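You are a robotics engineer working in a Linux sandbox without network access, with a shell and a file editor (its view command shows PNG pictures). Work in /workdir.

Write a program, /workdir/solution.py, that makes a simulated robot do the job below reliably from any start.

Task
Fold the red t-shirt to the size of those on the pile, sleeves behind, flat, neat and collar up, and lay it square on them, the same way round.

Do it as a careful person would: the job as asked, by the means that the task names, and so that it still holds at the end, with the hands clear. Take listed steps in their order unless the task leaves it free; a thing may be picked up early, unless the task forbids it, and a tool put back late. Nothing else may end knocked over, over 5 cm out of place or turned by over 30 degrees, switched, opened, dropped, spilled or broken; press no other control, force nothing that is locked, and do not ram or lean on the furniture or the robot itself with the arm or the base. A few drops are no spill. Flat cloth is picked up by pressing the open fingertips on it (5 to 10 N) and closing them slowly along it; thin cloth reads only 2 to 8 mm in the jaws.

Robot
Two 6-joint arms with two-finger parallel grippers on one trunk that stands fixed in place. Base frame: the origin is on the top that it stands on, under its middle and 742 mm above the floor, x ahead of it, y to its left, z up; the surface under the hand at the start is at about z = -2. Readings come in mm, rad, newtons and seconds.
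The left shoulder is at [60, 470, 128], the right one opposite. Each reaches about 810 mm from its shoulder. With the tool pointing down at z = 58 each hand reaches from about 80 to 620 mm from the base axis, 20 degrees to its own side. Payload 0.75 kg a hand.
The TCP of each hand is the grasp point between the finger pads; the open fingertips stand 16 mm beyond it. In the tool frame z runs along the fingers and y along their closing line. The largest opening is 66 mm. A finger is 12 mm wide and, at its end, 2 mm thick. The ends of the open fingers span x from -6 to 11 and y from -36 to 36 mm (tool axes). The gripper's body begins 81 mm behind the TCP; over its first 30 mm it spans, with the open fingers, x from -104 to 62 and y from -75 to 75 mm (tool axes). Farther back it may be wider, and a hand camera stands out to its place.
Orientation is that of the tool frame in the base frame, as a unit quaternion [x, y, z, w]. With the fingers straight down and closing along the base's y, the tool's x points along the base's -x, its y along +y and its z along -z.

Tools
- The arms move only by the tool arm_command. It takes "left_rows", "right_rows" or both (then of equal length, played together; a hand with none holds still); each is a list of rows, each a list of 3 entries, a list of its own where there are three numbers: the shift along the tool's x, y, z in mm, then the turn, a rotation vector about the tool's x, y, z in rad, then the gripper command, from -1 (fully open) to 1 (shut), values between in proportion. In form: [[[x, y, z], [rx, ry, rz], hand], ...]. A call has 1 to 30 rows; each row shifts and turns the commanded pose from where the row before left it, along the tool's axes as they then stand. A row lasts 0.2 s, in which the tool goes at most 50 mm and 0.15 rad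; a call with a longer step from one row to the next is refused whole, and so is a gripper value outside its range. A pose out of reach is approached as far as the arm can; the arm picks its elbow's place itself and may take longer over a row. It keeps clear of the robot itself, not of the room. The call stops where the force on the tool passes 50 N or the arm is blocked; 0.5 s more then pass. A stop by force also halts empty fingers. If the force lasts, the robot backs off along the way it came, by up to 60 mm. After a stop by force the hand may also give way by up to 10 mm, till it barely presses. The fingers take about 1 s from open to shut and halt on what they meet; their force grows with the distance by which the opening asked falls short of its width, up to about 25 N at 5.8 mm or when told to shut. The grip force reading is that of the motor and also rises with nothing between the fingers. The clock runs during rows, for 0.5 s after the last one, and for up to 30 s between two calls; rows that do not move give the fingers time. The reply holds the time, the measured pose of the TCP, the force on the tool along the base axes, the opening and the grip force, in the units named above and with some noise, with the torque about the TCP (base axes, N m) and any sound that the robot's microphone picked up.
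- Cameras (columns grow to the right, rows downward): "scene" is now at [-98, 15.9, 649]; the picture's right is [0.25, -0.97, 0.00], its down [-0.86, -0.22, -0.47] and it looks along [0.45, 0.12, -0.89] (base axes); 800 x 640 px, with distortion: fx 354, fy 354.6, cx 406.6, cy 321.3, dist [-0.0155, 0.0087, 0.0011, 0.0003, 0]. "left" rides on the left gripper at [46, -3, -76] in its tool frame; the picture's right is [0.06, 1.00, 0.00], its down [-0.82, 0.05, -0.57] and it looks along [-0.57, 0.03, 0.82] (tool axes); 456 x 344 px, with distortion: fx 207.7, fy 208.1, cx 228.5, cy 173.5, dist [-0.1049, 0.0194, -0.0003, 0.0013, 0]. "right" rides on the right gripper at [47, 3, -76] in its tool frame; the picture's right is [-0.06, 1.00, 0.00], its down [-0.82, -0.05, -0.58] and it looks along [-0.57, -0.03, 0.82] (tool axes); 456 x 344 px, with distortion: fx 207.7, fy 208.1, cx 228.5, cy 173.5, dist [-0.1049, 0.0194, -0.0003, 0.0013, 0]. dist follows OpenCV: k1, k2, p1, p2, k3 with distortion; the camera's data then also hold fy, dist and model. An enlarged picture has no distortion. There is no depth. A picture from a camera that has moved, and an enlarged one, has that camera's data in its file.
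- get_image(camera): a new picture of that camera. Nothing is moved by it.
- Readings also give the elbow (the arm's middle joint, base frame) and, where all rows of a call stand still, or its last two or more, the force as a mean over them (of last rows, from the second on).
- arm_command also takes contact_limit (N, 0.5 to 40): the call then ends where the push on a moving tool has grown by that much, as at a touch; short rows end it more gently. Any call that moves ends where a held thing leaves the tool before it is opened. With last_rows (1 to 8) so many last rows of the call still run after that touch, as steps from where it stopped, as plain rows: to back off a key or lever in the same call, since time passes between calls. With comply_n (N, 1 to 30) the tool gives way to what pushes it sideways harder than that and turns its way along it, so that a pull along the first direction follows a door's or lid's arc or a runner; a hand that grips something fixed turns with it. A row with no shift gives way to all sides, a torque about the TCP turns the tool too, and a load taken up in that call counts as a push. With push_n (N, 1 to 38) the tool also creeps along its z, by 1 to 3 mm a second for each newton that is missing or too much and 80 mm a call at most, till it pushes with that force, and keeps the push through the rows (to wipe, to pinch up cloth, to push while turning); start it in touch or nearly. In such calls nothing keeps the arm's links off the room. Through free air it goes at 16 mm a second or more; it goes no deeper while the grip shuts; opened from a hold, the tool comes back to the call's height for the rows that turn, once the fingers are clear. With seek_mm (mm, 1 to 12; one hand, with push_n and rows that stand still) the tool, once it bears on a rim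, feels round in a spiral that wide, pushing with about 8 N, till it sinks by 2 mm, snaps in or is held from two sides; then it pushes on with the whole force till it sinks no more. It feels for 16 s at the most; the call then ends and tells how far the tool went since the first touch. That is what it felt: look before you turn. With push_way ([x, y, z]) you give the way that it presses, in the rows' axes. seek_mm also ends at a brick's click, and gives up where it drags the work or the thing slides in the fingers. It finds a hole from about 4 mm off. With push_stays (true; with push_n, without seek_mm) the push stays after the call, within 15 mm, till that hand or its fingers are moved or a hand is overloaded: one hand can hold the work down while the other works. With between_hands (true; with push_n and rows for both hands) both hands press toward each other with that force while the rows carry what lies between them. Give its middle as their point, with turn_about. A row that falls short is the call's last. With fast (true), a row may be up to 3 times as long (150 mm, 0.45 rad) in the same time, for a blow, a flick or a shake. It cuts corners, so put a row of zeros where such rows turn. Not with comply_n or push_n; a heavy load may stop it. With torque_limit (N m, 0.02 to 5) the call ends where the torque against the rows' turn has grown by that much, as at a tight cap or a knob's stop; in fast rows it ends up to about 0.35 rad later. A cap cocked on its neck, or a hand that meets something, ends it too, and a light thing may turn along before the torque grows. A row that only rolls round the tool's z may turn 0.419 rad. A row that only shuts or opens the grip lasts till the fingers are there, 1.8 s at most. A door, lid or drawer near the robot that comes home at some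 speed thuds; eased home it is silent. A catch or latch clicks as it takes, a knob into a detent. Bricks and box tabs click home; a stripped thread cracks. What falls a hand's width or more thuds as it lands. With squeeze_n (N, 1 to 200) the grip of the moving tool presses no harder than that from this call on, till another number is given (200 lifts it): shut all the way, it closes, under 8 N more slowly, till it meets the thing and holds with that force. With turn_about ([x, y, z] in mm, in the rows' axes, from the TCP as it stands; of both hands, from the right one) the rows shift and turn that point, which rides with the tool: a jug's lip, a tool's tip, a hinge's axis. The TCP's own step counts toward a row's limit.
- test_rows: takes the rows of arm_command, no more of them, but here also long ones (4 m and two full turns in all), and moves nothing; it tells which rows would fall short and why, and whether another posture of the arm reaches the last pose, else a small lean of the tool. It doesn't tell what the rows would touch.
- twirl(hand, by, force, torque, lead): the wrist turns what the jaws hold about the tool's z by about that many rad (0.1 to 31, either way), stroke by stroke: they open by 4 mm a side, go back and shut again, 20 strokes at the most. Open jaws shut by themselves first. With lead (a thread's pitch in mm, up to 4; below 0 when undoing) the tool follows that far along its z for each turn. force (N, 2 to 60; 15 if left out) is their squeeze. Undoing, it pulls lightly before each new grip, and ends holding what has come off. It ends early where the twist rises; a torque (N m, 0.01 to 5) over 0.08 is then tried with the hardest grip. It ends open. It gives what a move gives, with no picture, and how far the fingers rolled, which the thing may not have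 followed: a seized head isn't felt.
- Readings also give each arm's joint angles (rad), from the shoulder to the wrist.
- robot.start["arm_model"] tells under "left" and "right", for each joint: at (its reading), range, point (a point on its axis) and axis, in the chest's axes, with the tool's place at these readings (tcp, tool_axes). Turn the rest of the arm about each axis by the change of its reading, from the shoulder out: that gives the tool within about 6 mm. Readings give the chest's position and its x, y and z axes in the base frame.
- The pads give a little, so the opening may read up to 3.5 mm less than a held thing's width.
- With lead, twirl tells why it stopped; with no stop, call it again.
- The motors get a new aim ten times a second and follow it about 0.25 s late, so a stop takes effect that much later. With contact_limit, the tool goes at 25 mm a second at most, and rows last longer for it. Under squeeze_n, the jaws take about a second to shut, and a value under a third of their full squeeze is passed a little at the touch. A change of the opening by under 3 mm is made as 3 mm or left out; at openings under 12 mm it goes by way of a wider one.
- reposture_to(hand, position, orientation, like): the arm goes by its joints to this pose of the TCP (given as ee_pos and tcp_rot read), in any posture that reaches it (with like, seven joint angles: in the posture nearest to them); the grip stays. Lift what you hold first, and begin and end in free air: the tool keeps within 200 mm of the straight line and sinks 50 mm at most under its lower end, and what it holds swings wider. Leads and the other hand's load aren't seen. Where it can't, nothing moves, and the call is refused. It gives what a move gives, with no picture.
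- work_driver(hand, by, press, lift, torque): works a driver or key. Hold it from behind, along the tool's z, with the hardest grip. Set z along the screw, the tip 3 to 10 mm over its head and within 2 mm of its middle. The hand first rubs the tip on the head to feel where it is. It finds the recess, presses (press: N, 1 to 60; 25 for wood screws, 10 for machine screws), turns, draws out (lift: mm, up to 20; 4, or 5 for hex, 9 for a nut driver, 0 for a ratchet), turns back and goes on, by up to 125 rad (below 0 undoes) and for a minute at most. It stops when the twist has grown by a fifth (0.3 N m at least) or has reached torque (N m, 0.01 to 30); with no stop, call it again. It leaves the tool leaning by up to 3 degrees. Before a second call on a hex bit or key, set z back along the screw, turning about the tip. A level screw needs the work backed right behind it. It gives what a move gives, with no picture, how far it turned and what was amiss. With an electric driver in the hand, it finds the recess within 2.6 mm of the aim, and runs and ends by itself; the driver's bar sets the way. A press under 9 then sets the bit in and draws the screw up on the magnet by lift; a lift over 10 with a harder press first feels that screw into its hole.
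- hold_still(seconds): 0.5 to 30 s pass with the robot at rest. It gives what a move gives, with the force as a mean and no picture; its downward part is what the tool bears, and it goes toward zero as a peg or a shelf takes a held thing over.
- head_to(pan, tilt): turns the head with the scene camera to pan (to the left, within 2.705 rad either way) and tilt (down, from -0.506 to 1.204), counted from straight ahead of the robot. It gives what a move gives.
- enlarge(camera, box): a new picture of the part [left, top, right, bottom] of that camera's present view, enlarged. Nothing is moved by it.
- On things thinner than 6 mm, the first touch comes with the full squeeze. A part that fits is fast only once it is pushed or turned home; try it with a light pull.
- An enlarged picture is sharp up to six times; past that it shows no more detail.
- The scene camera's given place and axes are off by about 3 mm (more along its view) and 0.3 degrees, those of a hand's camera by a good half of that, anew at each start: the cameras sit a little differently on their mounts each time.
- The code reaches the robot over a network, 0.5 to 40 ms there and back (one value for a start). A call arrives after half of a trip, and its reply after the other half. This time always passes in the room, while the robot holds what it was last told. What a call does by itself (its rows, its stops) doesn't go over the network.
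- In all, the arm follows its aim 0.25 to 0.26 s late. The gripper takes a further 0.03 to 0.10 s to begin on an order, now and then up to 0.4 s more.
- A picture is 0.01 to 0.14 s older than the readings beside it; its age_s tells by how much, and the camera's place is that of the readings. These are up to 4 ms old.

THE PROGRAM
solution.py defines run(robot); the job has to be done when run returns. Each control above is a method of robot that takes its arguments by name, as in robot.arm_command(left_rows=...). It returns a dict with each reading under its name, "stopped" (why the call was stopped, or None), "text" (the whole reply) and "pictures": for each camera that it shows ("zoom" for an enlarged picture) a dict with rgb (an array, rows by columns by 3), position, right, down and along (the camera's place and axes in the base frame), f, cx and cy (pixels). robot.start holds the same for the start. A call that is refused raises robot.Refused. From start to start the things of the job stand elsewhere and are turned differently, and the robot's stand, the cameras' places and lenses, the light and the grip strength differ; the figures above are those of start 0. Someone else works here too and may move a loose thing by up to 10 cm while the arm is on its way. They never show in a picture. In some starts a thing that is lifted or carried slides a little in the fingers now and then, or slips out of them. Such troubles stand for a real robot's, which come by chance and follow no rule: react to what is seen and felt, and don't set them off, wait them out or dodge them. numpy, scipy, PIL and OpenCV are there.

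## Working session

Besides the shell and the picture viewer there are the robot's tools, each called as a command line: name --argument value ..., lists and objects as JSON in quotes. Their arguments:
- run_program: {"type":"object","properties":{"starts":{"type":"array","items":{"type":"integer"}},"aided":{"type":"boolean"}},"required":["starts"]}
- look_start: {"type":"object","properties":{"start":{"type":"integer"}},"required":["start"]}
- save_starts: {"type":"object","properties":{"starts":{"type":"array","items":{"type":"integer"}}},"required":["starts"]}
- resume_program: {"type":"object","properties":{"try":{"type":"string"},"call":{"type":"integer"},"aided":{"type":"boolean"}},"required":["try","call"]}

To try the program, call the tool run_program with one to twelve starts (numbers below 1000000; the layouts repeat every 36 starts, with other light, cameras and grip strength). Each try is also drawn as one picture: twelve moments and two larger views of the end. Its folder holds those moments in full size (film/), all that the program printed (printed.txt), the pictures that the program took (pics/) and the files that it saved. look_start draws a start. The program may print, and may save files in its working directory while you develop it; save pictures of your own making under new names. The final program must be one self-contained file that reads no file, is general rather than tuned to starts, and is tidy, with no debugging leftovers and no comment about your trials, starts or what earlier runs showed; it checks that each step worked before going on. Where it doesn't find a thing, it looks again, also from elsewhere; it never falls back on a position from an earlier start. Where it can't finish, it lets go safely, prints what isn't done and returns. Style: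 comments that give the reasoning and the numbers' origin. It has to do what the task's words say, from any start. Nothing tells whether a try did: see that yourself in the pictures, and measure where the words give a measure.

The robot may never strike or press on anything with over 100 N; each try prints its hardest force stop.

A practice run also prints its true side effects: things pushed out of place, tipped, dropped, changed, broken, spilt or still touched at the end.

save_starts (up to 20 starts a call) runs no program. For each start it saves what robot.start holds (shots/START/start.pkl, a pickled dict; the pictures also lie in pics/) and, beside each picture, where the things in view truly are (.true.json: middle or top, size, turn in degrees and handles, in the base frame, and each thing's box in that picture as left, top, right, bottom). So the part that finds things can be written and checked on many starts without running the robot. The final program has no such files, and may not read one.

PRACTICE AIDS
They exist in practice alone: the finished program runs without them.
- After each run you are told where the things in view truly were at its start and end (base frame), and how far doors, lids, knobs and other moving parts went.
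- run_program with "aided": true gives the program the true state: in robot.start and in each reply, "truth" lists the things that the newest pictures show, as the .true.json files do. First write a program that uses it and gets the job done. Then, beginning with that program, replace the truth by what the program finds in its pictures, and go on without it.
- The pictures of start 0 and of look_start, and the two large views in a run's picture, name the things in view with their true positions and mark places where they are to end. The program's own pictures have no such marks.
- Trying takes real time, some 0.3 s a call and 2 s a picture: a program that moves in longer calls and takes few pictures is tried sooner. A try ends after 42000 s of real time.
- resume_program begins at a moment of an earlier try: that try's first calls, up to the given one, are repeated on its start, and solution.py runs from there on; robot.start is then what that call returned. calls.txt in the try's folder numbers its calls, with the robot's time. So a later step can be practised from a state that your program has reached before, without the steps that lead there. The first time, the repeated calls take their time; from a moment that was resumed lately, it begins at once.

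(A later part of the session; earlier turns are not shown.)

View /workdir/v/m.png

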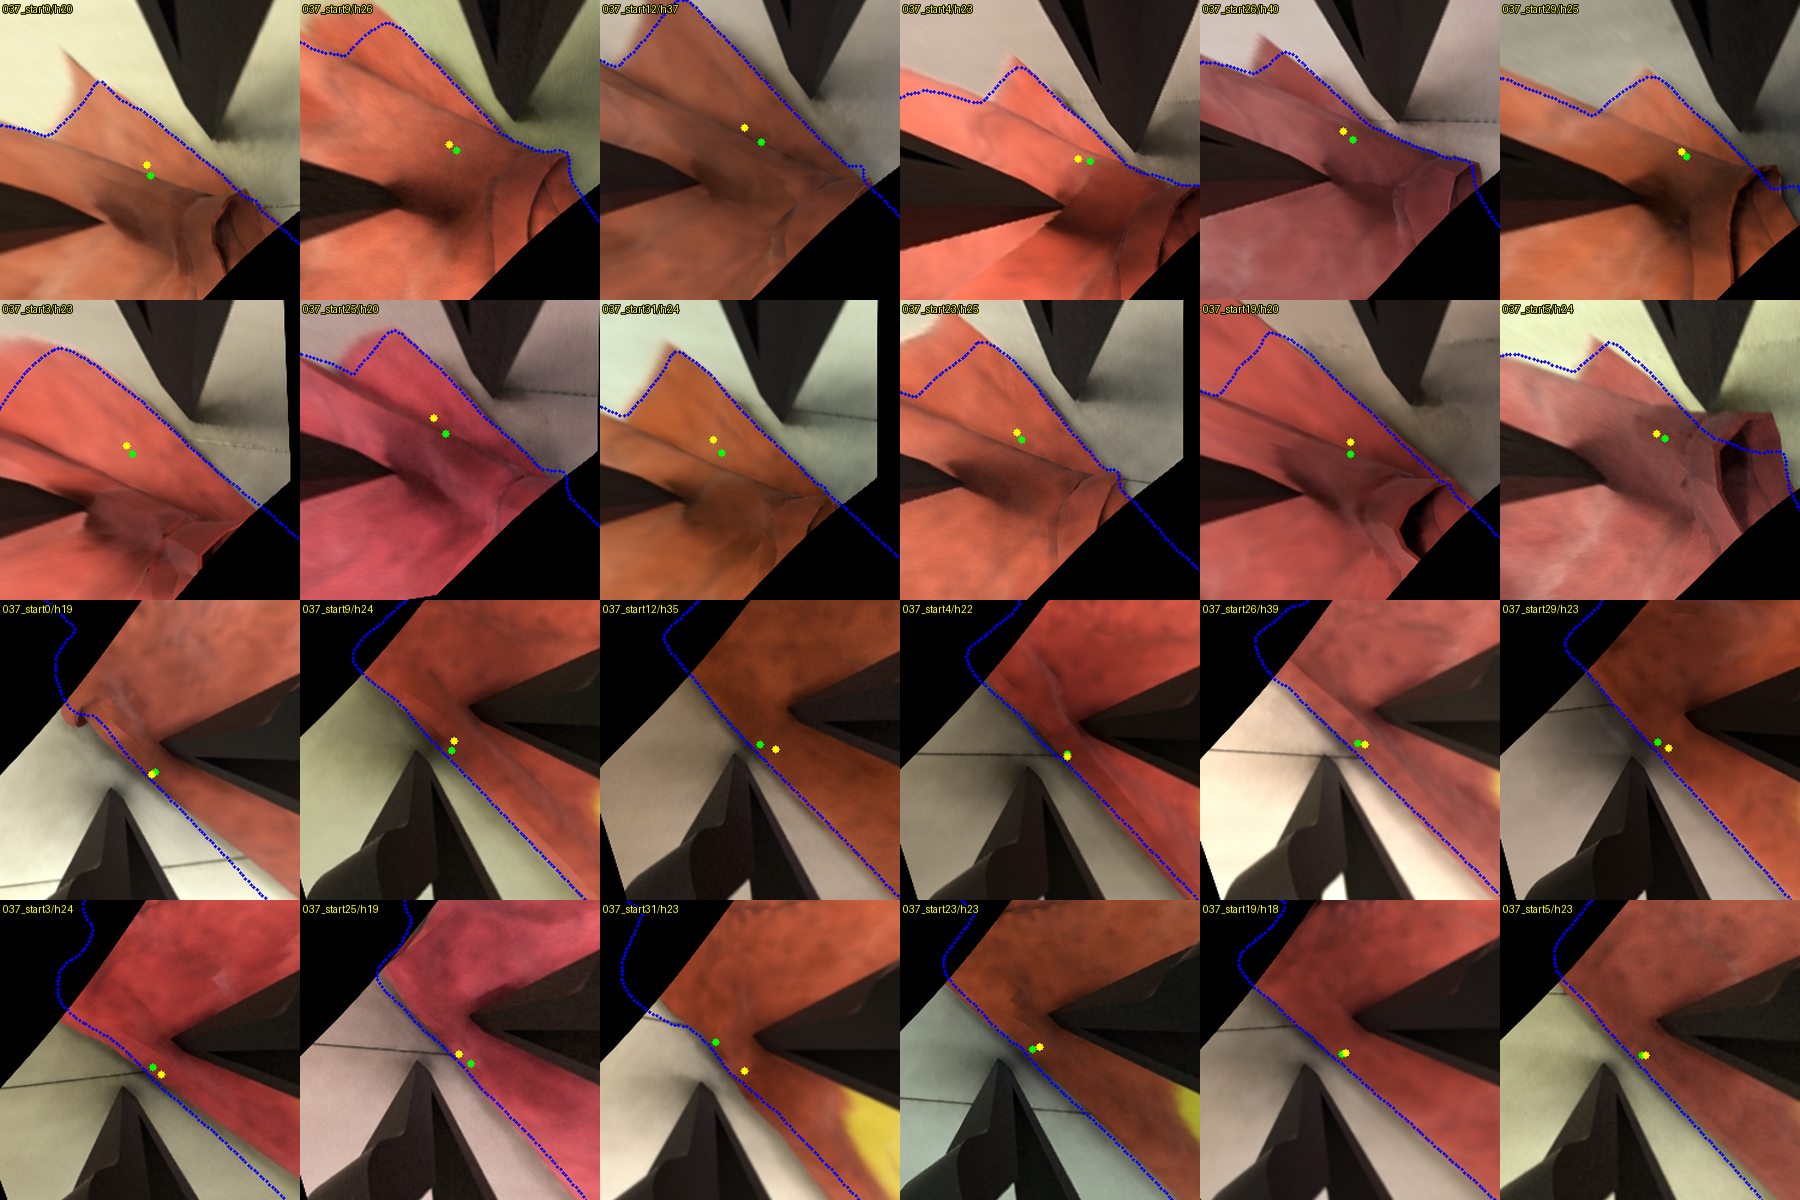

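```bash
cd /workdir && wc -l src/*.py && cat src/a_base.py && cat exp/e8.py
```

```text
  256 src/a_base.py
  185 src/b_see.py
  258 src/c_arms.py
  709 src/d_job.py
  119 src/z_dev.py
 1527 total
"""Fold the red t-shirt and lay it on the pile.

The shirt is opened by lifting it at two corners and laying it down again, till
it lies flat, face down, collar toward the robot. Sides and sleeves are folded
onto its back and the hem up to the collar. The packet is then lifted by its
fold and turned over onto the pile, which brings the collar on top.

Lengths are in mm, angles in rad. A place on the table is a complex number
x + iy, a direction is one of length 1, and multiplying by it turns.
"""
from collections import namedtuple
from itertools import combinations, product
import re

import cv2
import numpy as np
from scipy.ndimage import gaussian_filter1d, maximum_filter1d
from scipy.spatial import cKDTree
from scipy.spatial.transform import Rotation

HANDS = ("left", "right")
SIDE = {"left": 1, "right": -1}

# The robot, from its description and its arm model.
SHOULDER = {"left": 60 + 470j, "right": 60 - 470j}
SHOULDER_Z = 128
UPPER_ARM, FOREARM = 306, 300
TCP_TO_TIP, WRIST_TO_TIP = 16, 216
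# A little inside the joints' ends; the elbow keeps 0.43 rad from straight, where it would be weak and jerky.
JOINT_RANGES = np.array([(-3, 3), (-1.5, 1.38), (0.43, 2.8), (-1.6, 1.6), (-1.7, 2.1), (-2.9, 2.9)])
EASY_ROLL, FULL_ROLL = 1.35, 2.6        # the joint ends at 3.1
FULL_OPENING = 66
MAST = -15 + 0j             # carries the scene camera
# Middles of balls of about 30 mm radius that cover the gripper's body (tool axes, from the tips).
BODY = np.array([(0, -50, -120), (0, 0, -120), (0, 50, -120), (35, 0, -105),
                 (-45, 0, -130), (-80, 0, -130), (0, 0, -175), (0, 0, -220)])

# The robot stands on the work top, so that is within about 1 cm of z = 0. This is near
# enough for the cameras; the fingers find the top by touch each time.
TABLE_Z = -4
PILE_HEIGHT = 36            # two folded shirts
PACKET_HEIGHT = 52          # the middle of the rounded edge of a third one on top
TUB_HEIGHT = 70

# Half the outline of the flat shirt: along its axis from the collar + i * across.
# Collar tip, shoulder, upper and lower end of the cuff, armpit, hem corner.
HALF_SHIRT = np.array([51j, 8 + 60j, 105 + 243j, 187 + 198j, 172 + 158j, 430 + 157j])
HEM = HALF_SHIRT[-1]
FLAT_AREA = 145000
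CHEST = 165                 # from the collar tips to the middle of the print
WAIST = 227                 # from the hem to the cross fold: the hem then comes to lie just under the shoulders
CREASE = 98                 # from the axis to a side fold: half the pile's width, and what the pinch gathers


class Failed(Exception):
    """A step did not work."""


# ------------------------------------------------------------------ geometry

def unit(z):
    return z / np.maximum(np.abs(z), 1e-9)


def dot(a, b):
    return (a * np.conj(b)).real


def turn(angle):
    return np.exp(1j * angle)


def xy(places):
    return np.stack([np.real(places), np.imag(places)], axis=-1)


def xyz(places, z):
    return np.stack(np.broadcast_arrays(np.real(places), np.imag(places), z), axis=-1).astype(float)


def resample(line, spacing):
    """Evenly spaced points along a polyline."""
    line = np.asarray(line, complex)
    run = np.r_[0, np.cumsum(np.abs(np.diff(line)))]
    return np.interp(np.arange(0, run[-1], spacing), run, line)


def mirrored(half, spacing):
    """Points all round the shape of which `half` is the left half."""
    return resample(np.r_[half, np.conj(half)[::-1], half[0]], spacing)


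def grid(low, high, spacing):
    """Points filling the rectangle between two corners."""
    return np.add.outer(np.arange(low.real, high.real + 1, spacing),
                        1j * np.arange(low.imag, high.imag + 1, spacing))


class Frame(namedtuple("Frame", "origin axis")):
    """A thing's own coordinates on the table. The length of `axis` is its scale."""

    def at(self, own):
        return self.origin + self.axis * own

    def own(self, place):
        return (place - self.origin) / self.axis

    def carry(self, own):
        return Frame(self.at(own.origin), self.axis * own.axis)

    def relative(self, frame):
        return Frame(self.own(frame.origin), frame.axis / self.axis)

    def along(self, distance):
        return Frame(self.at(distance), self.axis)

    @property
    def ahead(self):
        return unit(self.axis)


class Outline:
    """A closed outline on the table: anticlockwise points with their outward normals."""

    SPACING = 2

    def __init__(self, ring, height):
        self.height = height
        self.area = (np.conj(ring) * np.roll(ring, -1)).imag.sum() / 2
        if self.area < 0:
            ring, self.area = ring[::-1], -self.area
        ring = gaussian_filter1d(ring, 1.5, mode="wrap")
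        self.points = resample(np.r_[ring, ring[0]], self.SPACING)
        self.normals = -1j * unit(np.roll(self.points, -2) - np.roll(self.points, 2))
        self.tree = cKDTree(xy(self.points))

    def distance(self, places):
        return self.tree.query(xy(places))[0]

    def covers(self, places):
        nearest = self.tree.query(xy(places))[1]
        return dot(places - self.points[nearest], self.normals[nearest]) < 0

    def filled(self, spacing=10):
        corners = [complex(*corner) for corner in (self.tree.mins, self.tree.maxes)]
        places = grid(*corners, spacing).ravel()
        return np.r_[self.points, places[self.covers(places)]]

    def edge(self, near, direction, half_width=6):
        """Where the line through `near` leaves the shape going along `direction`."""
        own = (self.points - near) / direction
        hits = own.real[(np.abs(own.imag) < half_width) & (dot(self.normals, direction) > 0)]
        if not len(hits):
            raise Failed("the shirt's edge is not where it should be")
        closest = hits[np.argmin(np.abs(hits))]
        return near + direction * hits[np.abs(hits - closest) < 15].mean()

    def corners(self, leg=30):
        """(place, outward direction, bend) of each corner that points outward."""
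        steps = leg // self.SPACING
        before = unit(self.points - np.roll(self.points, steps))
        after = unit(np.roll(self.points, -steps) - self.points)
        bend = np.angle(after / before)
        peaks = (bend == maximum_filter1d(bend, steps + 1, mode="wrap")) & (bend > 0.5)
        return [(self.points[i], unit(before[i] - after[i]), bend[i]) for i in np.flatnonzero(peaks)]

    def fit(self, shape, frame, weights=1.0, spread=(15, 0.1, 0.04)):
        """Shift, turn and scale `frame` a little, so that `shape`, given in it, lies on the outline.

        `spread` is how much of each is to be expected. Points without a partner count less and less.
        """
        stiffness = np.diag(1 / np.array([spread[0], *spread]) ** 2)
        weights = np.broadcast_to(weights, shape.shape)
        weights = 2 * weights / weights.sum()       # as telling as eight points good to 2 mm
        change, fitted = np.zeros(4), frame
        for doubt in (30, 20, 20, 12, 12, 8, 8, 6, 6, 6):
            places = fitted.at(shape)
            gap, partner = self.tree.query(xy(places))
            normal, arm = self.normals[partner], places - fitted.origin
            slope = np.c_[normal.real, normal.imag, dot(1j * arm, normal), dot(arm, normal)]
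            pull = slope.T * weights / (1 + (gap / doubt) ** 2) ** 2
            miss = dot(places - self.points[partner], normal)
            change -= np.linalg.solve(pull @ slope + stiffness, pull @ miss + stiffness @ change)
            fitted = Frame(frame.origin + complex(*change[:2]), frame.axis * np.exp(change[3] + 1j * change[2]))
        return fitted


# ------------------------------------------------------------------ pictures

class Picture:
    """A camera's picture, sorted into the colours of the things."""

    def __init__(self, data):
        self.position = np.array(data["position"], float)
        self.axes = np.array([data["right"], data["down"], data["along"]], float)
        self.lens = np.array([[data["f"], 0, data["cx"]], [0, data.get("fy", data["f"]), data["cy"]], [0, 0, 1]])
        self.distortion = np.array(data.get("dist", np.zeros(5)), float)

        # The pale top is taken for white, which cancels the light's and the camera's colour cast.
        rgb = cv2.GaussianBlur(np.asarray(data["rgb"], np.float32), (0, 0), 0.8) + 4
        top, bottom = rgb.max(axis=2), rgb.min(axis=2)
        pale = (bottom > 0.6 * np.percentile(bottom, 97)) & (np.abs(np.log(rgb[..., 0] / rgb[..., 1])) < 0.25)
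        white = np.median(rgb[pale], axis=0) if pale.mean() > 0.02 else np.full(3, top.max())
        r, g, b = cv2.split(rgb / white.astype(np.float32))
        self.light = (r + g + b) / 3
        self.black = np.maximum(r, g) < 0.42
        self.red = (r > 1.18 * g + 0.1) & (r > 1.2 * b)
        self.yellow = (g > 1.6 * b) & (r > 0.85 * g) & (g > 0.55) & ~self.red
        self.green = (g > 1.17 * r) & (g > 1.08 * b) & (g > 0.2)
        self.blue = (b > 1.15 * r + 0.15) & (b > g)
        self.black &= ~self.red

    def pixels(self, points):
        seen = (np.reshape(points, (-1, 3)) - self.position) @ self.axes.T
        found = cv2.projectPoints(seen, np.zeros(3), np.zeros(3), self.lens, self.distortion)[0]
        return found.reshape(np.shape(points)[:-1] + (2,))

    def places(self, pixels, height):
        """Where the pixels' rays meet the level `height` above the table."""
        flat = cv2.undistortPoints(np.asarray(pixels, float).reshape(-1, 1, 2), self.lens, self.distortion)[:, 0]
        rays = np.c_[flat, np.ones(len(flat))] @ self.axes
        reach = (TABLE_Z + height - self.position[2]) / np.minimum(rays[:, 2], -1e-3)
        return complex(*self.position[:2]) + reach * (rays[:, 0] + 1j * rays[:, 1])

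    def sample(self, layer, places, height):
        """The values of `layer` at places in the room; zero outside the picture."""
        column, row = np.moveaxis(np.rint(self.pixels(xyz(places, TABLE_Z + height))).astype(int), -1, 0)
        inside = (row >= 0) & (row < layer.shape[0]) & (column >= 0) & (column < layer.shape[1])
        return layer[row * inside, column * inside] * inside

    @staticmethod
    def borders(mask):
        mask = cv2.morphologyEx(mask.astype(np.uint8), cv2.MORPH_OPEN, np.ones((3, 3)))
        mask = cv2.morphologyEx(mask, cv2.MORPH_CLOSE, np.ones((3, 3)))
        rings = cv2.findContours(mask, cv2.RETR_EXTERNAL, cv2.CHAIN_APPROX_NONE)[0]
        return [ring[:, 0] for ring in rings if len(ring) > 60]

    def outline(self, mask, height):
        """The largest garment-sized patch of `mask` within the arms' reach, or None."""
        rings = [self.places(ring, height) for ring in self.borders(mask)]
        found = [Outline(ring, height) for ring in rings
                 if -100 < ring.mean().real < 620 and abs(ring.mean().imag) < 640
                 and np.abs(ring - ring.mean()).max() < 450]
        return max((o for o in found if o.area > 100 ** 2), key=lambda o: o.area, default=None)

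    def shirt(self, height):
        return self.outline(self.red | self.yellow, height)

    def shirt_edge(self, height):
        """Places on the shirt's true edge: not where a finger or the picture's frame cuts it off."""
        hidden = cv2.morphologyEx(self.black.astype(np.uint8), cv2.MORPH_OPEN, np.ones((3, 3)))
        hidden[:len(hidden) // 3] = 0       # the fingers don't reach into the top third: that is shadow
        hidden[[0, -1]] = hidden[:, [0, -1]] = 1
        hidden = cv2.dilate(hidden, np.ones((11, 11)))
        edge = [p for ring in self.borders(self.red | self.yellow) for p in ring if not hidden[p[1], p[0]]]
        return self.places(edge, height) if edge else np.zeros(0, complex)
D['limit'] = 3300
STRETCH = (3, 10, 17)[START % 3]
@wrap(Job, 'stack')
def _(old, s, hanger, middle, strictness):
    s.picture('scene'); print('HANG', STRETCH, [f'{c2(hanger.start.own(s.arms.read(h).place))}{s.arms.read(h).z:.0f} o{s.arms.read(h).opening}' for h in HANDS], own_truth(hanger.start))
    old(s, hanger, middle, strictness)
    D['tag'] = 'rel'; judge_packet(*s.see_shirt(PACKET_HEIGHT), s.pile); D['tag'] = ''; D['limit'] += 300
```

```bash
cd /workdir && cat src/d_job.py
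```

```text
# ------------------------------------------------------------------ room on the table

FAR_LIMIT = 615             # the room's wall may stand just beyond this x
ROBOT_FEET = np.concatenate([grid(-50 - 50j, 50 + 50j, 10).ravel(),         # the camera's mast
                             grid(-100 + 360j, 170 + 600j, 10).ravel(),     # the arms' base plates
                             grid(-100 - 600j, 170 - 360j, 10).ravel()])


# The shirt is laid on the pile by both hands. Here both reach all of the pile, each from a good side.
BERTH = Frame(275 - 230j, turn(-0.5))
WORKPLACE = Frame(225 + 200j, turn(-0.8))
MID_TABLE = 330 + 90j


def crowding(obstacles, places, margin=25):
    """How badly `places` come within `margin` of the obstacles (a cKDTree)."""
    gap = obstacles.query(xy(places), distance_upper_bound=margin)[0]
    return np.sum((1 - np.minimum(gap, margin) / margin) ** 2)


def choose_workplace(obstacles):
    """Where to lay the halved shirt: the frame in the middle of its fold, pointing to its collar.

    It lies aslant, left of the pile's berth, so that the right hand still reaches its left shoulder.
    """
    shape = mirrored(np.array([-30 + 190j, 115 + 230j, 215 + 160j]), 10)

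    def cost(frame):
        return (30 * crowding(obstacles, frame.at(shape), 20) + abs(frame.origin - WORKPLACE.origin)
                + 200 * abs(np.angle(frame.axis / WORKPLACE.axis)))

    return min((Frame(WORKPLACE.origin + shift, WORKPLACE.axis * turn(angle))
                for shift in grid(-30 - 40j, 30 + 0j, 10).ravel() for angle in (-0.1, 0, 0.1)), key=cost)


def choose_bed(obstacles):
    """Where to lay the shirt out flat: the frame in the middle of its hem, pointing to its collar."""
    shape = mirrored(np.array([-20 + 190j, 40 + 190j, 60 + 160j, 250 + 160j, 330 + 215j, 430 + 150j]), 10)

    def cost(frame):
        return (30 * crowding(obstacles, frame.at(shape), 30) + 0.5 * abs(frame.origin - (140 + 120j))
                + 100 * abs(np.angle(frame.axis) + 0.1))

    beds = [Frame(origin, turn(angle)) for origin in grid(140 + 60j, 160 + 180j, 10).ravel()
            for angle in np.arange(-0.3, 0.11, 0.1)]
    return min((bed for bed in beds if abs(bed.at(-155j) - MAST) > 135), key=cost)


def choose_landing(obstacles, span):
    """Where to end a lay of the half-open shirt: the frame between two hands `span` apart."""
    shape = mirrored(np.array([35 + 1j * (span / 2 + 45), -50 + 1j * (span / 2 + 45), -130 + 180j, -320 + 165j]), 10)

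    def cost(frame):
        return (30 * crowding(obstacles, frame.at(shape), 30) + abs(frame.origin.real - 520)
                + 0.3 * abs(frame.origin.imag - 120) + 150 * abs(np.angle(frame.axis)))

    return min((Frame(origin, turn(angle)) for origin in grid(440 - 40j, 530 + 200j, 10).ravel()
                for angle in np.arange(-0.3, 0.31, 0.1)), key=cost)


# ------------------------------------------------------------------ sliding the pile

FRICTION_RADIUS = 76        # the mean distance of the pile's underside from its middle


def near(frame, goal, distance, angle):
    return abs(frame.origin - goal.origin) < distance and abs(np.angle(frame.axis / goal.axis)) < angle


class Push:
    """Pushes that take a box from one frame to another along an arc. The frames may hold arrays.

    The box stays against both fingertips if the line of its friction on the table passes between them.
    """

    def __init__(self, box, start, goal):
        self.box, self.start = box, start
        self.angle = np.angle(goal.axis / start.axis)
        self.way = start.own(goal.origin) * turn(-self.angle / 2) / np.sinc(self.angle / 2 / np.pi) + 1e-6
        self.inward = turn(np.round(np.angle(self.way) * 2 / np.pi) * np.pi / 2)
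        corner = complex(box.length, box.width) / 2 / self.inward
        self.depth, breadth = np.abs(corner.real), np.abs(corner.imag)
        slant = np.angle(self.way / self.inward)
        line = -FRICTION_RADIUS ** 2 * self.angle / dot(self.way, self.inward) - self.depth * np.tan(slant)
        self.offset = np.clip(line, 52 - breadth, breadth - 52)        # both fingers well within the side
        travel = np.abs(self.way + 1j * self.angle * self.inward * (1j * self.offset - self.depth))
        self.cost = np.where((np.abs(slant) < 0.6) & (np.abs(line) < breadth - 35),
                             150 + travel + 400 * slant ** 2 + 0.02 * line ** 2, np.inf)

    def poses(self, obstacles, leans):
        """The right hand's way, or None if something is in it. The hand leans, so that only its tips touch."""
        parts = np.linspace(0, 1, 7)
        frames = [Frame(self.start.at(part * self.way * np.sinc(angle / 2 / np.pi) * turn(angle / 2)),
                        self.start.axis * turn(angle)) for part, angle in zip(parts, parts * self.angle)]
        # The tips come down 30 mm from the pile, which gives by about 12 mm before it slides.
        stations = [(frames[0], 30)] + [(frame, -12) for frame in frames] + [(frames[-1], 20)]
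        tips = np.array([frame.at(self.inward * complex(-self.depth - gap, self.offset)) for frame, gap in stations])
        ways = np.array([frame.axis * self.inward for frame, _ in stations])
        met = [crowding(obstacles, self.box._replace(frame=frame).filled(), 10) for frame in frames[::2]]
        if max(met) > met[0] or crowding(obstacles, np.r_[tips + 36j * ways, tips - 36j * ways], 15):
            return None
        for lean, facing in product(leans, (1, -1)):
            poses = [Pose(tip, TABLE_Z, orientation(facing * way, lean * way), FULL_OPENING)
                     for tip, way in zip(tips, ways)]
            if all(reachable("right", pose) and has_room("right", pose) for pose in poses):
                wrist_flips = np.abs(np.diff([joints("right", pose) for pose in poses], axis=0)).max() > 1
                if not wrist_flips:
                    return poses
        return None


def plan_slide(box, goal, leeway, obstacles):
    """The hand's way for the first of the one or two pushes that take a box to `goal`, or None."""
    shifts, angles = np.array(list(product(np.r_[0, leeway * turn(np.arange(6) * np.pi / 3)], (-0.1, 0, 0.1)))).T
    ends = Frame(goal.origin + shifts, goal.axis * turn(angles.real))
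    amiss = 2 * np.abs(shifts) + 200 * np.abs(angles)
    places = (box.frame.origin + goal.origin) / 2 + grid(-160 - 160j, 160 + 160j, 20).ravel()
    axes = box.frame.axis * (goal.axis / box.frame.axis) ** np.linspace(0, 1, 5)
    stops = Frame(*np.array([*zip(*ends), *product(places, axes)]).T)
    onward = Push(box, Frame(stops.origin[:, None], stops.axis[:, None]), ends).cost
    np.fill_diagonal(onward, 0)     # the first stops are the ends themselves
    onward += amiss
    costs = Push(box, box.frame, stops).cost + onward.min(axis=1)
    for leans, i in product([(0.55, 0.45, 0.35), (0.2, 0.1)], np.argsort(costs)[:np.isfinite(costs).sum()]):
        k = onward[i].argmin()
        stop, end = Frame(stops.origin[i], stops.axis[i]), Frame(ends.origin[k], ends.axis[k])
        poses = Push(box, box.frame, stop).poses(obstacles, leans)
        if poses and (i == k or Push(box, stop, end).poses(obstacles, leans)):
            return poses
    return None


# ------------------------------------------------------------------ the job

GAZES = [(0.15, 0.95), (-0.35, 0.95), (0.6, 0.95), (0.0, 1.2)]      # the first takes in the whole top
STRETCH = 3
HANG_Z = 470                # the shirt, 430 long, hangs free from here
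MOST_LAYS, MOST_STACKINGS, MOST_ATTEMPTS = 10, 4, 5


def zigzag(width):
    """(across the pile, above it, tilt of the hands) for laying the hanging halved shirt on it.

    Going right and down, the hands lay the right sleeve and side on the pile. Where they turn back, the right
    fold forms. Going left they lay the front over it, and the short left side is drawn under as it meets the pile.
    """
    return [(115, 370, 0), (-width / 2 - 10, width - 42, 0.7), (-33, 55, 0.7), (45, 36, 0.7), (width / 2 - 10, 24, 0.7)]


class Job:
    def __init__(self, robot):
        self.robot = robot
        self.arms = Arms(robot)
        self.gaze = None
        self.pile = None        # where the pile was last known to be
        self.top = None         # the red shirt's box, while it lies on the pile and hides it
        self.home = None        # where the pile stood before it was slid
        self.floor = TABLE_Z    # the table's height as last felt
        self.obstacles = self.taken = cKDTree(xy(ROBOT_FEET))
        self.tried = []         # where the hands last laid the hanging shirt down, or failed to get hold of it

    # ---- looking

    def picture(self, camera):
        return Picture(self.robot.get_image(camera=camera)["pictures"][camera])

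    def close_up(self, overview, places, height):
        pixels = overview.pixels(xyz(places, TABLE_Z + height))
        size = overview.red.shape[::-1]
        box = np.r_[np.maximum(pixels.min(axis=0) - 20, 0), np.minimum(pixels.max(axis=0) + 20, size)]
        return Picture(self.robot.enlarge(camera="scene", box=box.astype(int).tolist())["pictures"]["zoom"])

    def search(self, name, find):
        """Look round till `find` finds its thing in a picture. Returns both."""
        for gaze in GAZES:
            if gaze != self.gaze:
                self.robot.head_to(pan=gaze[0], tilt=gaze[1])
                self.gaze = gaze
            picture = self.picture("scene")
            found = find(picture)
            if found is not None:
                return picture, found
        raise Failed(f"{name} is nowhere to be seen")

    def see_shirt(self, height=3):
        """The shirt's outline, taking its edge to lie `height` above the table, and the picture it is from."""
        overview, rough = self.search("the red t-shirt", lambda picture: picture.shirt(height))
        picture = self.close_up(overview, rough.points, height)
        return picture.shirt(height) or rough, picture

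    def see_pile(self, turned=1):
        """Under the red shirt the pile is followed by that; `turned` is about how far it has been turned since."""
        if self.top:
            before = self.top.frame
            self.top = fit_box(self.see_shirt(PACKET_HEIGHT)[0], before.axis * turned)
            self.pile = self.pile._replace(frame=self.top.frame.carry(before.relative(self.pile.frame)))
        else:
            about = self.pile and self.pile.frame.axis * turned
            overview, rough = self.search("the pile", lambda picture: find_pile(picture, about))
            self.pile = find_pile(self.close_up(overview, rough.filled(30), PILE_HEIGHT), about) or rough
        return self.pile

    def survey(self):
        """Note what stands on the table, or is to stand there."""
        picture, pile = self.search("the pile", find_pile)
        self.obstacles = cKDTree(xy(np.r_[pile.filled(12), find_tub(picture), ROBOT_FEET]))
        self.taken = cKDTree(np.r_[self.obstacles.data, xy(pile._replace(frame=BERTH).filled(12))])

    def park(self, hands=HANDS, aside=470):
        """Take the hands out of the camera's view of the table."""
        ways = {}
        for hand in hands:
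            now, place = self.arms.aim[hand], complex(250, SIDE[hand] * aside)
            facing = turn(-np.clip(joints(hand, now)[5], -EASY_ROLL, EASY_ROLL))
            ways[hand] = self.arms.swing(hand, carrying(hand, place, 230, facing, now.opening))
        self.arms.move(ways)
        for hand in hands:
            self.arms.settle(hand)

    # ---- pinching

    def sight(self, hand, grip, outline, floor):
        """How far the grip's place lies, for this hand, from where the scene camera saw it; None if unseen.

        The hand's readings and the scene camera are each up to 1 cm off, but the hand's own camera
        is true to its fingers. So the edge that it sees is matched to the outline.
        """
        edge = self.picture(hand).shirt_edge(floor - TABLE_Z + outline.height) - grip.place
        edge = np.unique(np.round(edge[np.abs(edge) < 100] / 2) * 2)
        weights = np.exp(-(np.abs(edge) / 55) ** 2)
        if weights.sum() < 8:
            return None
        match = outline.fit(edge, Frame(grip.place, 1), weights, spread=(12, 0.05, 0.04))
        agreeing = np.average(outline.distance(match.at(edge)) < 6 + outline.height / 3, weights=weights)
        return match.own(grip.place) if agreeing > 0.5 and abs(match.own(grip.place)) < 35 else None

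    def pinch(self, grips, outline):
        """Pinch the shirt's edge with one hand or both. Returns where the fingers have closed, as the scene camera sees it."""
        arms, poses, self.tried = self.arms, plan_pinch(grips), []
        if poses is None:
            raise Failed("the shirt's edge is out of reach")
        hover = 27 + outline.height
        arms.approach({hand: pose.moved(up=hover) for hand, pose in poses.items()})
        shifts = {hand: self.sight(hand, grip, outline, TABLE_Z) for hand, grip in grips.items()}
        if None in shifts.values():
            raise Failed("the shirt no longer lies as it was seen")
        empty = list(grips)
        for deeper in (0, 4, 8):
            goals = {hand: poses[hand].moved(shifts[hand] - deeper * grips[hand].outward, hover - 10,
                                             opening=grips[hand].opening + 2 * deeper) for hand in empty}
            arms.move({hand: [goal] for hand, goal in goals.items()})
            arms.touch_down(empty)
            arms.move({hand: [arms.pressed(hand).moved(up=-deeper / 3)] for hand in empty})
            self.correct({hand: goal.place - shifts[hand] for hand, goal in goals.items()}, grips, outline, shifts)
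            # A scooping finger would stick on the table and draw the soft arm after it, so the hand goes inward.
            arms.shut({hand: -1.2 * grips[hand].opening * grips[hand].dip * grips[hand].outward for hand in empty})
            empty = [hand for hand in empty if not arms.holds(hand)]
            if not empty:
                return {hand: arms.read(hand).place - shifts[hand] for hand in grips}
            arms.move({hand: [goals[hand].moved(opening=0), goals[hand]] for hand in empty})
        self.tried = [grip.place for grip in grips.values()]
        raise Failed("the fingers did not get hold of the cloth")

    def correct(self, wanted, grips, outline, shifts):
        """With the fingertips down their height is certain: look again, and set them down anew if they are off."""
        arms = self.arms
        for _ in range(2):
            ways = {}
            for hand, place in wanted.items():
                now, aim = arms.read(hand), arms.aim[hand]
                shift = self.sight(hand, grips[hand], outline, now.lowest - (not grips[hand].dip) * outline.height / 3)
                shifts[hand] = shifts[hand] if shift is None else shift
                error = place + shifts[hand] - now.place
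                own = error / grips[hand].outward
                if abs(own.real) > 4 or abs(own.imag) > 6:
< truncated lines 278-416 >
...ee_shirt()[0]
        self.lay_by_hem({hand: corner_grip(min(outline.corners(), key=lambda corner: abs(corner[0] - place)))
                         for hand, place in zip(HANDS, (right, left))}, outline)

    def hang(self, end, widest):
        """Lift the pinched shirt clear of the table and draw its top edge straight."""
        hanger = Hanger(self.arms, EASY_ROLL)
        above = Frame(270 + 1j * end.origin.imag, 1)
        hanger.lift(above)
        for _ in range(5):
            slack = self.slack()
            if slack < 4 or hanger.span >= widest:
                break
            hanger.span = min(hanger.span + min(slack, 110), widest)
            hanger.go([(above, HANG_Z)], step=25)
        return hanger

    def slack(self):
        """How much longer the sagging top edge of the hanging shirt is than the way between the hands."""
        left, right = (self.arms.read(hand) for hand in HANDS)
        span, parts, drops = abs(right.place - left.place), np.linspace(0.15, 0.85, 15), np.arange(0, 220, 3)
        picture = self.picture("scene")
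        places = left.place + parts * (right.place - left.place)
        cloth = picture.sample(picture.red | picture.yellow, places[:, None], (left.z + right.z) / 2 - TABLE_Z - drops)
        sag = drops[cloth.argmax(axis=1)]
        return np.sort(np.hypot(parts * span, sag) + np.hypot((1 - parts) * span, sag))[-2] - span

    # ---- folding

    def halve(self):
        """Lift the shirt at its sides, half way up, and lay it down toward the robot: the hem goes under the collar."""
        outline, picture = self.see_shirt()
        waist = find_flat(outline, find_chest(outline, picture), 25)
        if waist is None:
            raise Failed("the shirt no longer lies flat")
        grips = {}
        for hand in HANDS:
            across = 1j * SIDE[hand] * waist.ahead
            grips[hand] = Grip(outline.edge(waist.origin + HEM.imag * across, across) - 5 * across, across, 30, 0.2,
                               waist.ahead)
        self.pinch(grips, outline)
        goal = choose_workplace(self.taken)
        hanger = Hanger(self.arms, FULL_ROLL)
        hanger.go([(hanger.start, 150)], step=35)
        hanger.span = max(hanger.span, 2 * HEM.imag - 36)
        hanger.go([(hanger.start, 280), (goal.along(320), 280)], step=35)
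        # Going forward while still high drags the lower half straight, before the upper one comes down on it.
        hanger.go([(goal.along(ahead), TABLE_Z + z) for ahead, z in ((315, 205), (190, 190), (120, 90), (0, 10))], step=35)
        self.release(HANDS, wipe={hand: 10j * SIDE[hand] * goal.ahead for hand in HANDS}, opening=30)
        self.park()
        return goal

    def lift_halved(self, laid):
        """Lift the halved shirt by both ends of the line of its left side fold, with all its layers.
        Returns the hanger, and how far the shirt's middle is from the hanger's, toward the cross fold."""
        outline, picture = self.see_shirt(6)
        half = find_halved(outline, picture, laid)
        if half is None or half.hem is None or not -20 < (half.hem - half.shoulder).real < 36:
            raise Failed("the hem did not come to lie at the shoulders")
        ahead = half.frame.ahead
        inner, outer = sorted((half.shoulder, half.hem), key=np.real)
        opening = min(44 + 1.5 * abs(outer - inner), FULL_OPENING)
        fold = outline.edge(half.frame.at(1j * (CREASE - 6)), -ahead)
        held = self.pinch({"left": Grip(fold + 4 * ahead, -ahead, 34, 0.2, -1j * ahead, 0.12),
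                           "right": Grip(half.frame.at(outer + 11 - opening / 2), ahead, opening, 0.2, 1j * ahead, 0.17)},
                          outline)
        self.floor = self.arms.read("left").lowest - 4      # the pinched cloth is under the fingertips
        hanger = Hanger(self.arms, FULL_ROLL)
        hanger.span += STRETCH
        hanger.go([(hanger.start.along(-back), z) for back, z in ((20, 110), (80, 260), (100, 395))], step=35)
        return hanger, half.frame.own((held["left"] + held["right"]) / 2).real - half.collar.real / 2

    def stack(self, hanger, middle, strictness):
        """Lay the hanging shirt on the pile with both sides under it. Measure it before letting go,
        and if it is off, lift it again and lay it with that allowed for."""
        # The cross fold opens as it hangs, which draws the lower part of the shirt toward that end.
        aim, width = Frame(middle + 23, turn(0.07)), 182
        for count in range(MOST_STACKINGS):
            pile = self.see_pile()
            if not near(pile.frame, BERTH, 45, 0.4):
                fault = "the pile has been moved"
                break
            frame = pile.frame.carry(aim)
            self.cross_pile(hanger, frame, zigzag(width), 30)
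            box, aside, faults = judge_packet(*self.see_shirt(PACKET_HEIGHT), pile, hanger.places())
            fault = max(faults, key=faults.get)
            if faults[fault] < strictness + 0.07 * count:
                self.top = box
                self.release(HANDS, wipe={hand: -8 * SIDE[hand] * frame.ahead for hand in HANDS}, opening=30)
                self.park(aside=560)
                return
            self.cross_pile(hanger, frame, [(20, 120, 0.5), (0, 240, 0.2), (70, 370, 0), (270, 370, 0)], 46)
            if faults["its length is wrong"] > 1.2 or faults[fault] > 2.5:
                break       # a layer is not in the pinch and hangs out
            # Part of each error is chance, so only most of it is made up for.
            error = pile.frame.relative(box.frame)
            aim = Frame(0.7 * error.origin, error.axis ** 0.7).relative(aim)
            wanted = np.clip(box.width - aside, pile.width, pile.width + 12)    # centres the collar
            width = np.clip(width + 0.7 * (wanted - box.width), 155, 205)
        hanger.go([(hanger.start.along(-back), TABLE_Z + z) for back, z in ((230, 330), (130, 190), (0, 15))])
        self.release(HANDS, opening=36)
        raise Failed(f"the shirt would not lie neatly: {fault}")

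    def cross_pile(self, hanger, frame, stations, step):
        for across, height, tilt in stations:
            hanger.go([(frame.carry(Frame(1j * across, 1j)), self.floor + PILE_HEIGHT + height, -tilt)], step)
            hanger.make_up_for_sag()

    def pat(self):
        """Press the folds down with the open fingertips, so that they don't stand hollow."""
        frame, z = self.top.frame, self.floor + PILE_HEIGHT
        spots = frame.at(np.array([85 + 50j, 10 + 45j, -65 + 45j, -70 - 45j, 10 - 45j, 85 - 25j]))
        way = [carrying("right", spot, z + up, frame.ahead, 40) for spot in spots for up in (65, 10, 10, 65)]
        self.arms.approach({"right": way[0]})
        self.arms.move({"right": way}, step=35)
        self.park(["right"], 560)

    def inspect(self, strictness):
        """With the hands clear, check the shirt on the pile against the task's measures."""
        self.top, _, faults = judge_packet(*self.see_shirt(PACKET_HEIGHT), self.pile)
        fault = max(faults, key=faults.get)
        if faults[fault] > strictness:
            raise Failed(f"the shirt is on the pile, but {fault}")

    def take_off(self):
        """If the shirt lies on the pile, pinch it on top, near the collar's end, and lay it on the table again."""
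        arms, outline, spots = self.arms, self.see_shirt(PACKET_HEIGHT)[0], self.pile.filled(-25)
        spots = spots[outline.covers(spots) & (outline.distance(spots) > 30)]
        if len(spots):
            spot = spots[np.abs(spots - self.pile.frame.at(45)).argmin()]
            facing = unit(spot - SHOULDER["right"])
            arms.approach({"right": carrying("right", spot, TABLE_Z + PACKET_HEIGHT + 40, facing, 44)})
            arms.touch_down(["right"], TABLE_Z + PILE_HEIGHT + 6)
            arms.shut({"right": 0})
            if not arms.holds("right"):
                raise Failed("the shirt lies badly on the pile and the fingers did not get hold of it")
            self.top = None
            self.let_go()
        self.top = None

    # ---- sliding the pile

    def slide_pile(self, goal):
        """Push the pile to `goal`, looking after each push. Tells whether it has come near enough."""
        pile = self.see_pile()
        for count in range(6):
            if near(pile.frame, goal, 20 + 3 * count, 0.18):        # short pushes only dent the soft pile
                break
            in_way = ROBOT_FEET if self.top else np.r_[ROBOT_FEET, self.see_shirt()[0].filled()]
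            poses = plan_slide(pile, goal, 12, cKDTree(xy(in_way)))
            if poses is None:
                break
            self.arms.move({"right": self.arms.swing("right", withdrawn("right", poses[0], 155))})
            turned = 1
            if self.pile_unmoved():
                self.home = self.home or pile.frame
                self.shove(poses)
                turned = poses[-1].facing / poses[0].facing
            self.park(["right"], 600)
            pile = self.see_pile(turned)
        return near(pile.frame, goal, 36, 0.3)

    def pile_unmoved(self):
        """Whether none of the pile's top shows beside where it was last seen."""
        picture, box = self.picture("scene"), self.top or self.pile
        around = box.filled(120)
        around = around[box.beyond(around).max(axis=1) > 22]
        colour, height = (picture.red, PACKET_HEIGHT) if self.top else (picture.green, PILE_HEIGHT - 10)
        return picture.sample(colour, around, height).sum() < 12

    def shove(self, poses):
        """Push with the right hand's open fingertips, just clear of the table, along `poses`."""
        arms = self.arms
        arms.move({"right": [poses[0].moved(up=25)]})
        try:
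            arms.touch_down(["right"])
            z = np.clip(arms.read("right").z, TABLE_Z + 2, TABLE_Z + 9) + 6
        except Failed:
            z = TABLE_Z + 10        # over the table's edge; its height is known well enough without
        way = [pose._replace(z=z) for pose in poses]
        arms.move({"right": [arms.aim["right"]._replace(z=z)] + way[1:]}, step=20)
        arms.move({"right": [withdrawn("right", way[-1], 150)]})

    def return_pile(self):
        if self.home and not self.slide_pile(self.home):
            raise Failed("the pile is not back in its place")

    # ---- all of it

    def attempt(self, strictness):
        self.park(aside=600)
        if self.pile:
            self.take_off()
        at_berth = self.slide_pile(BERTH)       # at first the crumpled shirt may be in the way
        self.spread()
        if not (at_berth and self.pile_unmoved() or self.slide_pile(BERTH)):
            raise Failed("the pile cannot be brought within reach of both hands")
        self.survey()
        self.stack(*self.lift_halved(self.halve()), strictness)
        self.pat()
        self.inspect(max(1, strictness + 0.2))


def corner_grip(corner, bite=10):
    place, outward = corner[:2]
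    return Grip(place - bite * outward, outward, 18 + 2 * bite, 0.7)


def share_out(grips):
    """Of two grips, the one farther left goes to the left hand."""
    return dict(zip(HANDS, sorted(grips, key=lambda grip: -grip.place.imag)))


def easy_pose(hand, place, z, facing):
    """The carrying pose that comes as near to `facing` as it can with little roll of the wrist."""
    away = unit(place - SHOULDER[hand])
    return carrying(hand, place, z, away * turn(np.clip(np.angle(facing / away), -EASY_ROLL, EASY_ROLL)))


class Hanger:
    """Both hands carrying the cloth as one rigid bar. They turn with it, till their wrists have rolled by `most_roll`."""

    def __init__(self, arms, most_roll):
        self.arms, self.most_roll = arms, most_roll
        left, right = self.places()
        self.span = abs(left - right)
        self.start = Frame((left + right) / 2, -1j * unit(left - right))
        self.pinched = dict(arms.aim)
        self.sag = dict.fromkeys(HANDS, 0)

    def places(self):
        return [self.arms.read(hand).place for hand in HANDS]

    def place(self, hand, frame):
        return frame.at(0.5j * SIDE[hand] * self.span)

    def facing(self, hand, frame):
        pinched = self.pinched[hand]
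        before, away = (unit(place - SHOULDER[hand]) for place in (pinched.place, self.place(hand, frame)))
        roll = np.angle([pinched.facing / before, frame.axis / self.start.axis, before / away]).sum()
        return away * turn(np.clip(roll, -self.most_roll, self.most_roll))

    def poses(self, frame, z, tilt=0):
        return carrying_both([self.place(hand, frame) for hand in HANDS], [z + self.sag[hand] for hand in HANDS],
                             [self.facing(hand, frame) for hand in HANDS], tilt * frame.axis)

    def make_up_for_sag(self):
        """Aim as much higher as the soft arms now hang below their aim."""
        self.sag = {hand: self.arms.aim[hand].z - self.arms.read(hand).z for hand in HANDS}

    def go(self, stations, step=46):
        poses = [self.poses(*station) for station in stations]
        self.arms.move(dict(zip(HANDS, zip(*poses))), step=step)
        if not all(self.arms.holds(hand) for hand in HANDS):
            raise Failed("the cloth slipped out of the fingers")

    def lift(self, above):
        """Straight up at first, so that nothing is dragged; then up to the full height."""
        slackened = Frame(self.start.origin, 0.95 * self.start.axis)
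        half_way = Frame((self.start.origin + above.origin) / 2, unit(self.start.axis + above.axis))
        self.go([(slackened, 130), (half_way, 320), (above, HANG_Z)])

    def lay(self, end):
        """Go forward a little faster than down: the cloth then lays itself out under the hands."""
        run = next(back for back in range(470, -1, -10)
                   if all(self.place(hand, end.along(-back)).real > 85
                          and abs(self.place(hand, end.along(-back)) - SHOULDER[hand]) > 145 for hand in HANDS))
        self.go([(Frame(end.at(-part * run), end.axis), 10 + part * 385) for part in np.linspace(1, 0, 7)])


def run(robot):
    job = Job(robot)

    def carry_out(step, *arguments):
        """Returns what went wrong, if anything; the hands are then emptied and taken clear."""
        try:
            return step(*arguments)
        except Failed as trouble:
            job.recover()
            return trouble

    for count in range(MOST_ATTEMPTS):
        # At first only a lay well within the measures will do, as the camera is a few millimetres unsure.
        trouble = carry_out(job.attempt, 0.68 + 0.07 * count)
        if not trouble:
            break
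        print(f"Attempt {count + 1} failed: {trouble}.")
    undone = [trouble, carry_out(job.return_pile) and carry_out(job.return_pile)]
    if not any(undone):
        undone.append(carry_out(job.inspect, 1.2))
    for trouble in filter(None, undone):
        print(f"Not done: {trouble}.")
    if not any(undone):
        print("The red t-shirt lies folded on the pile.")
```

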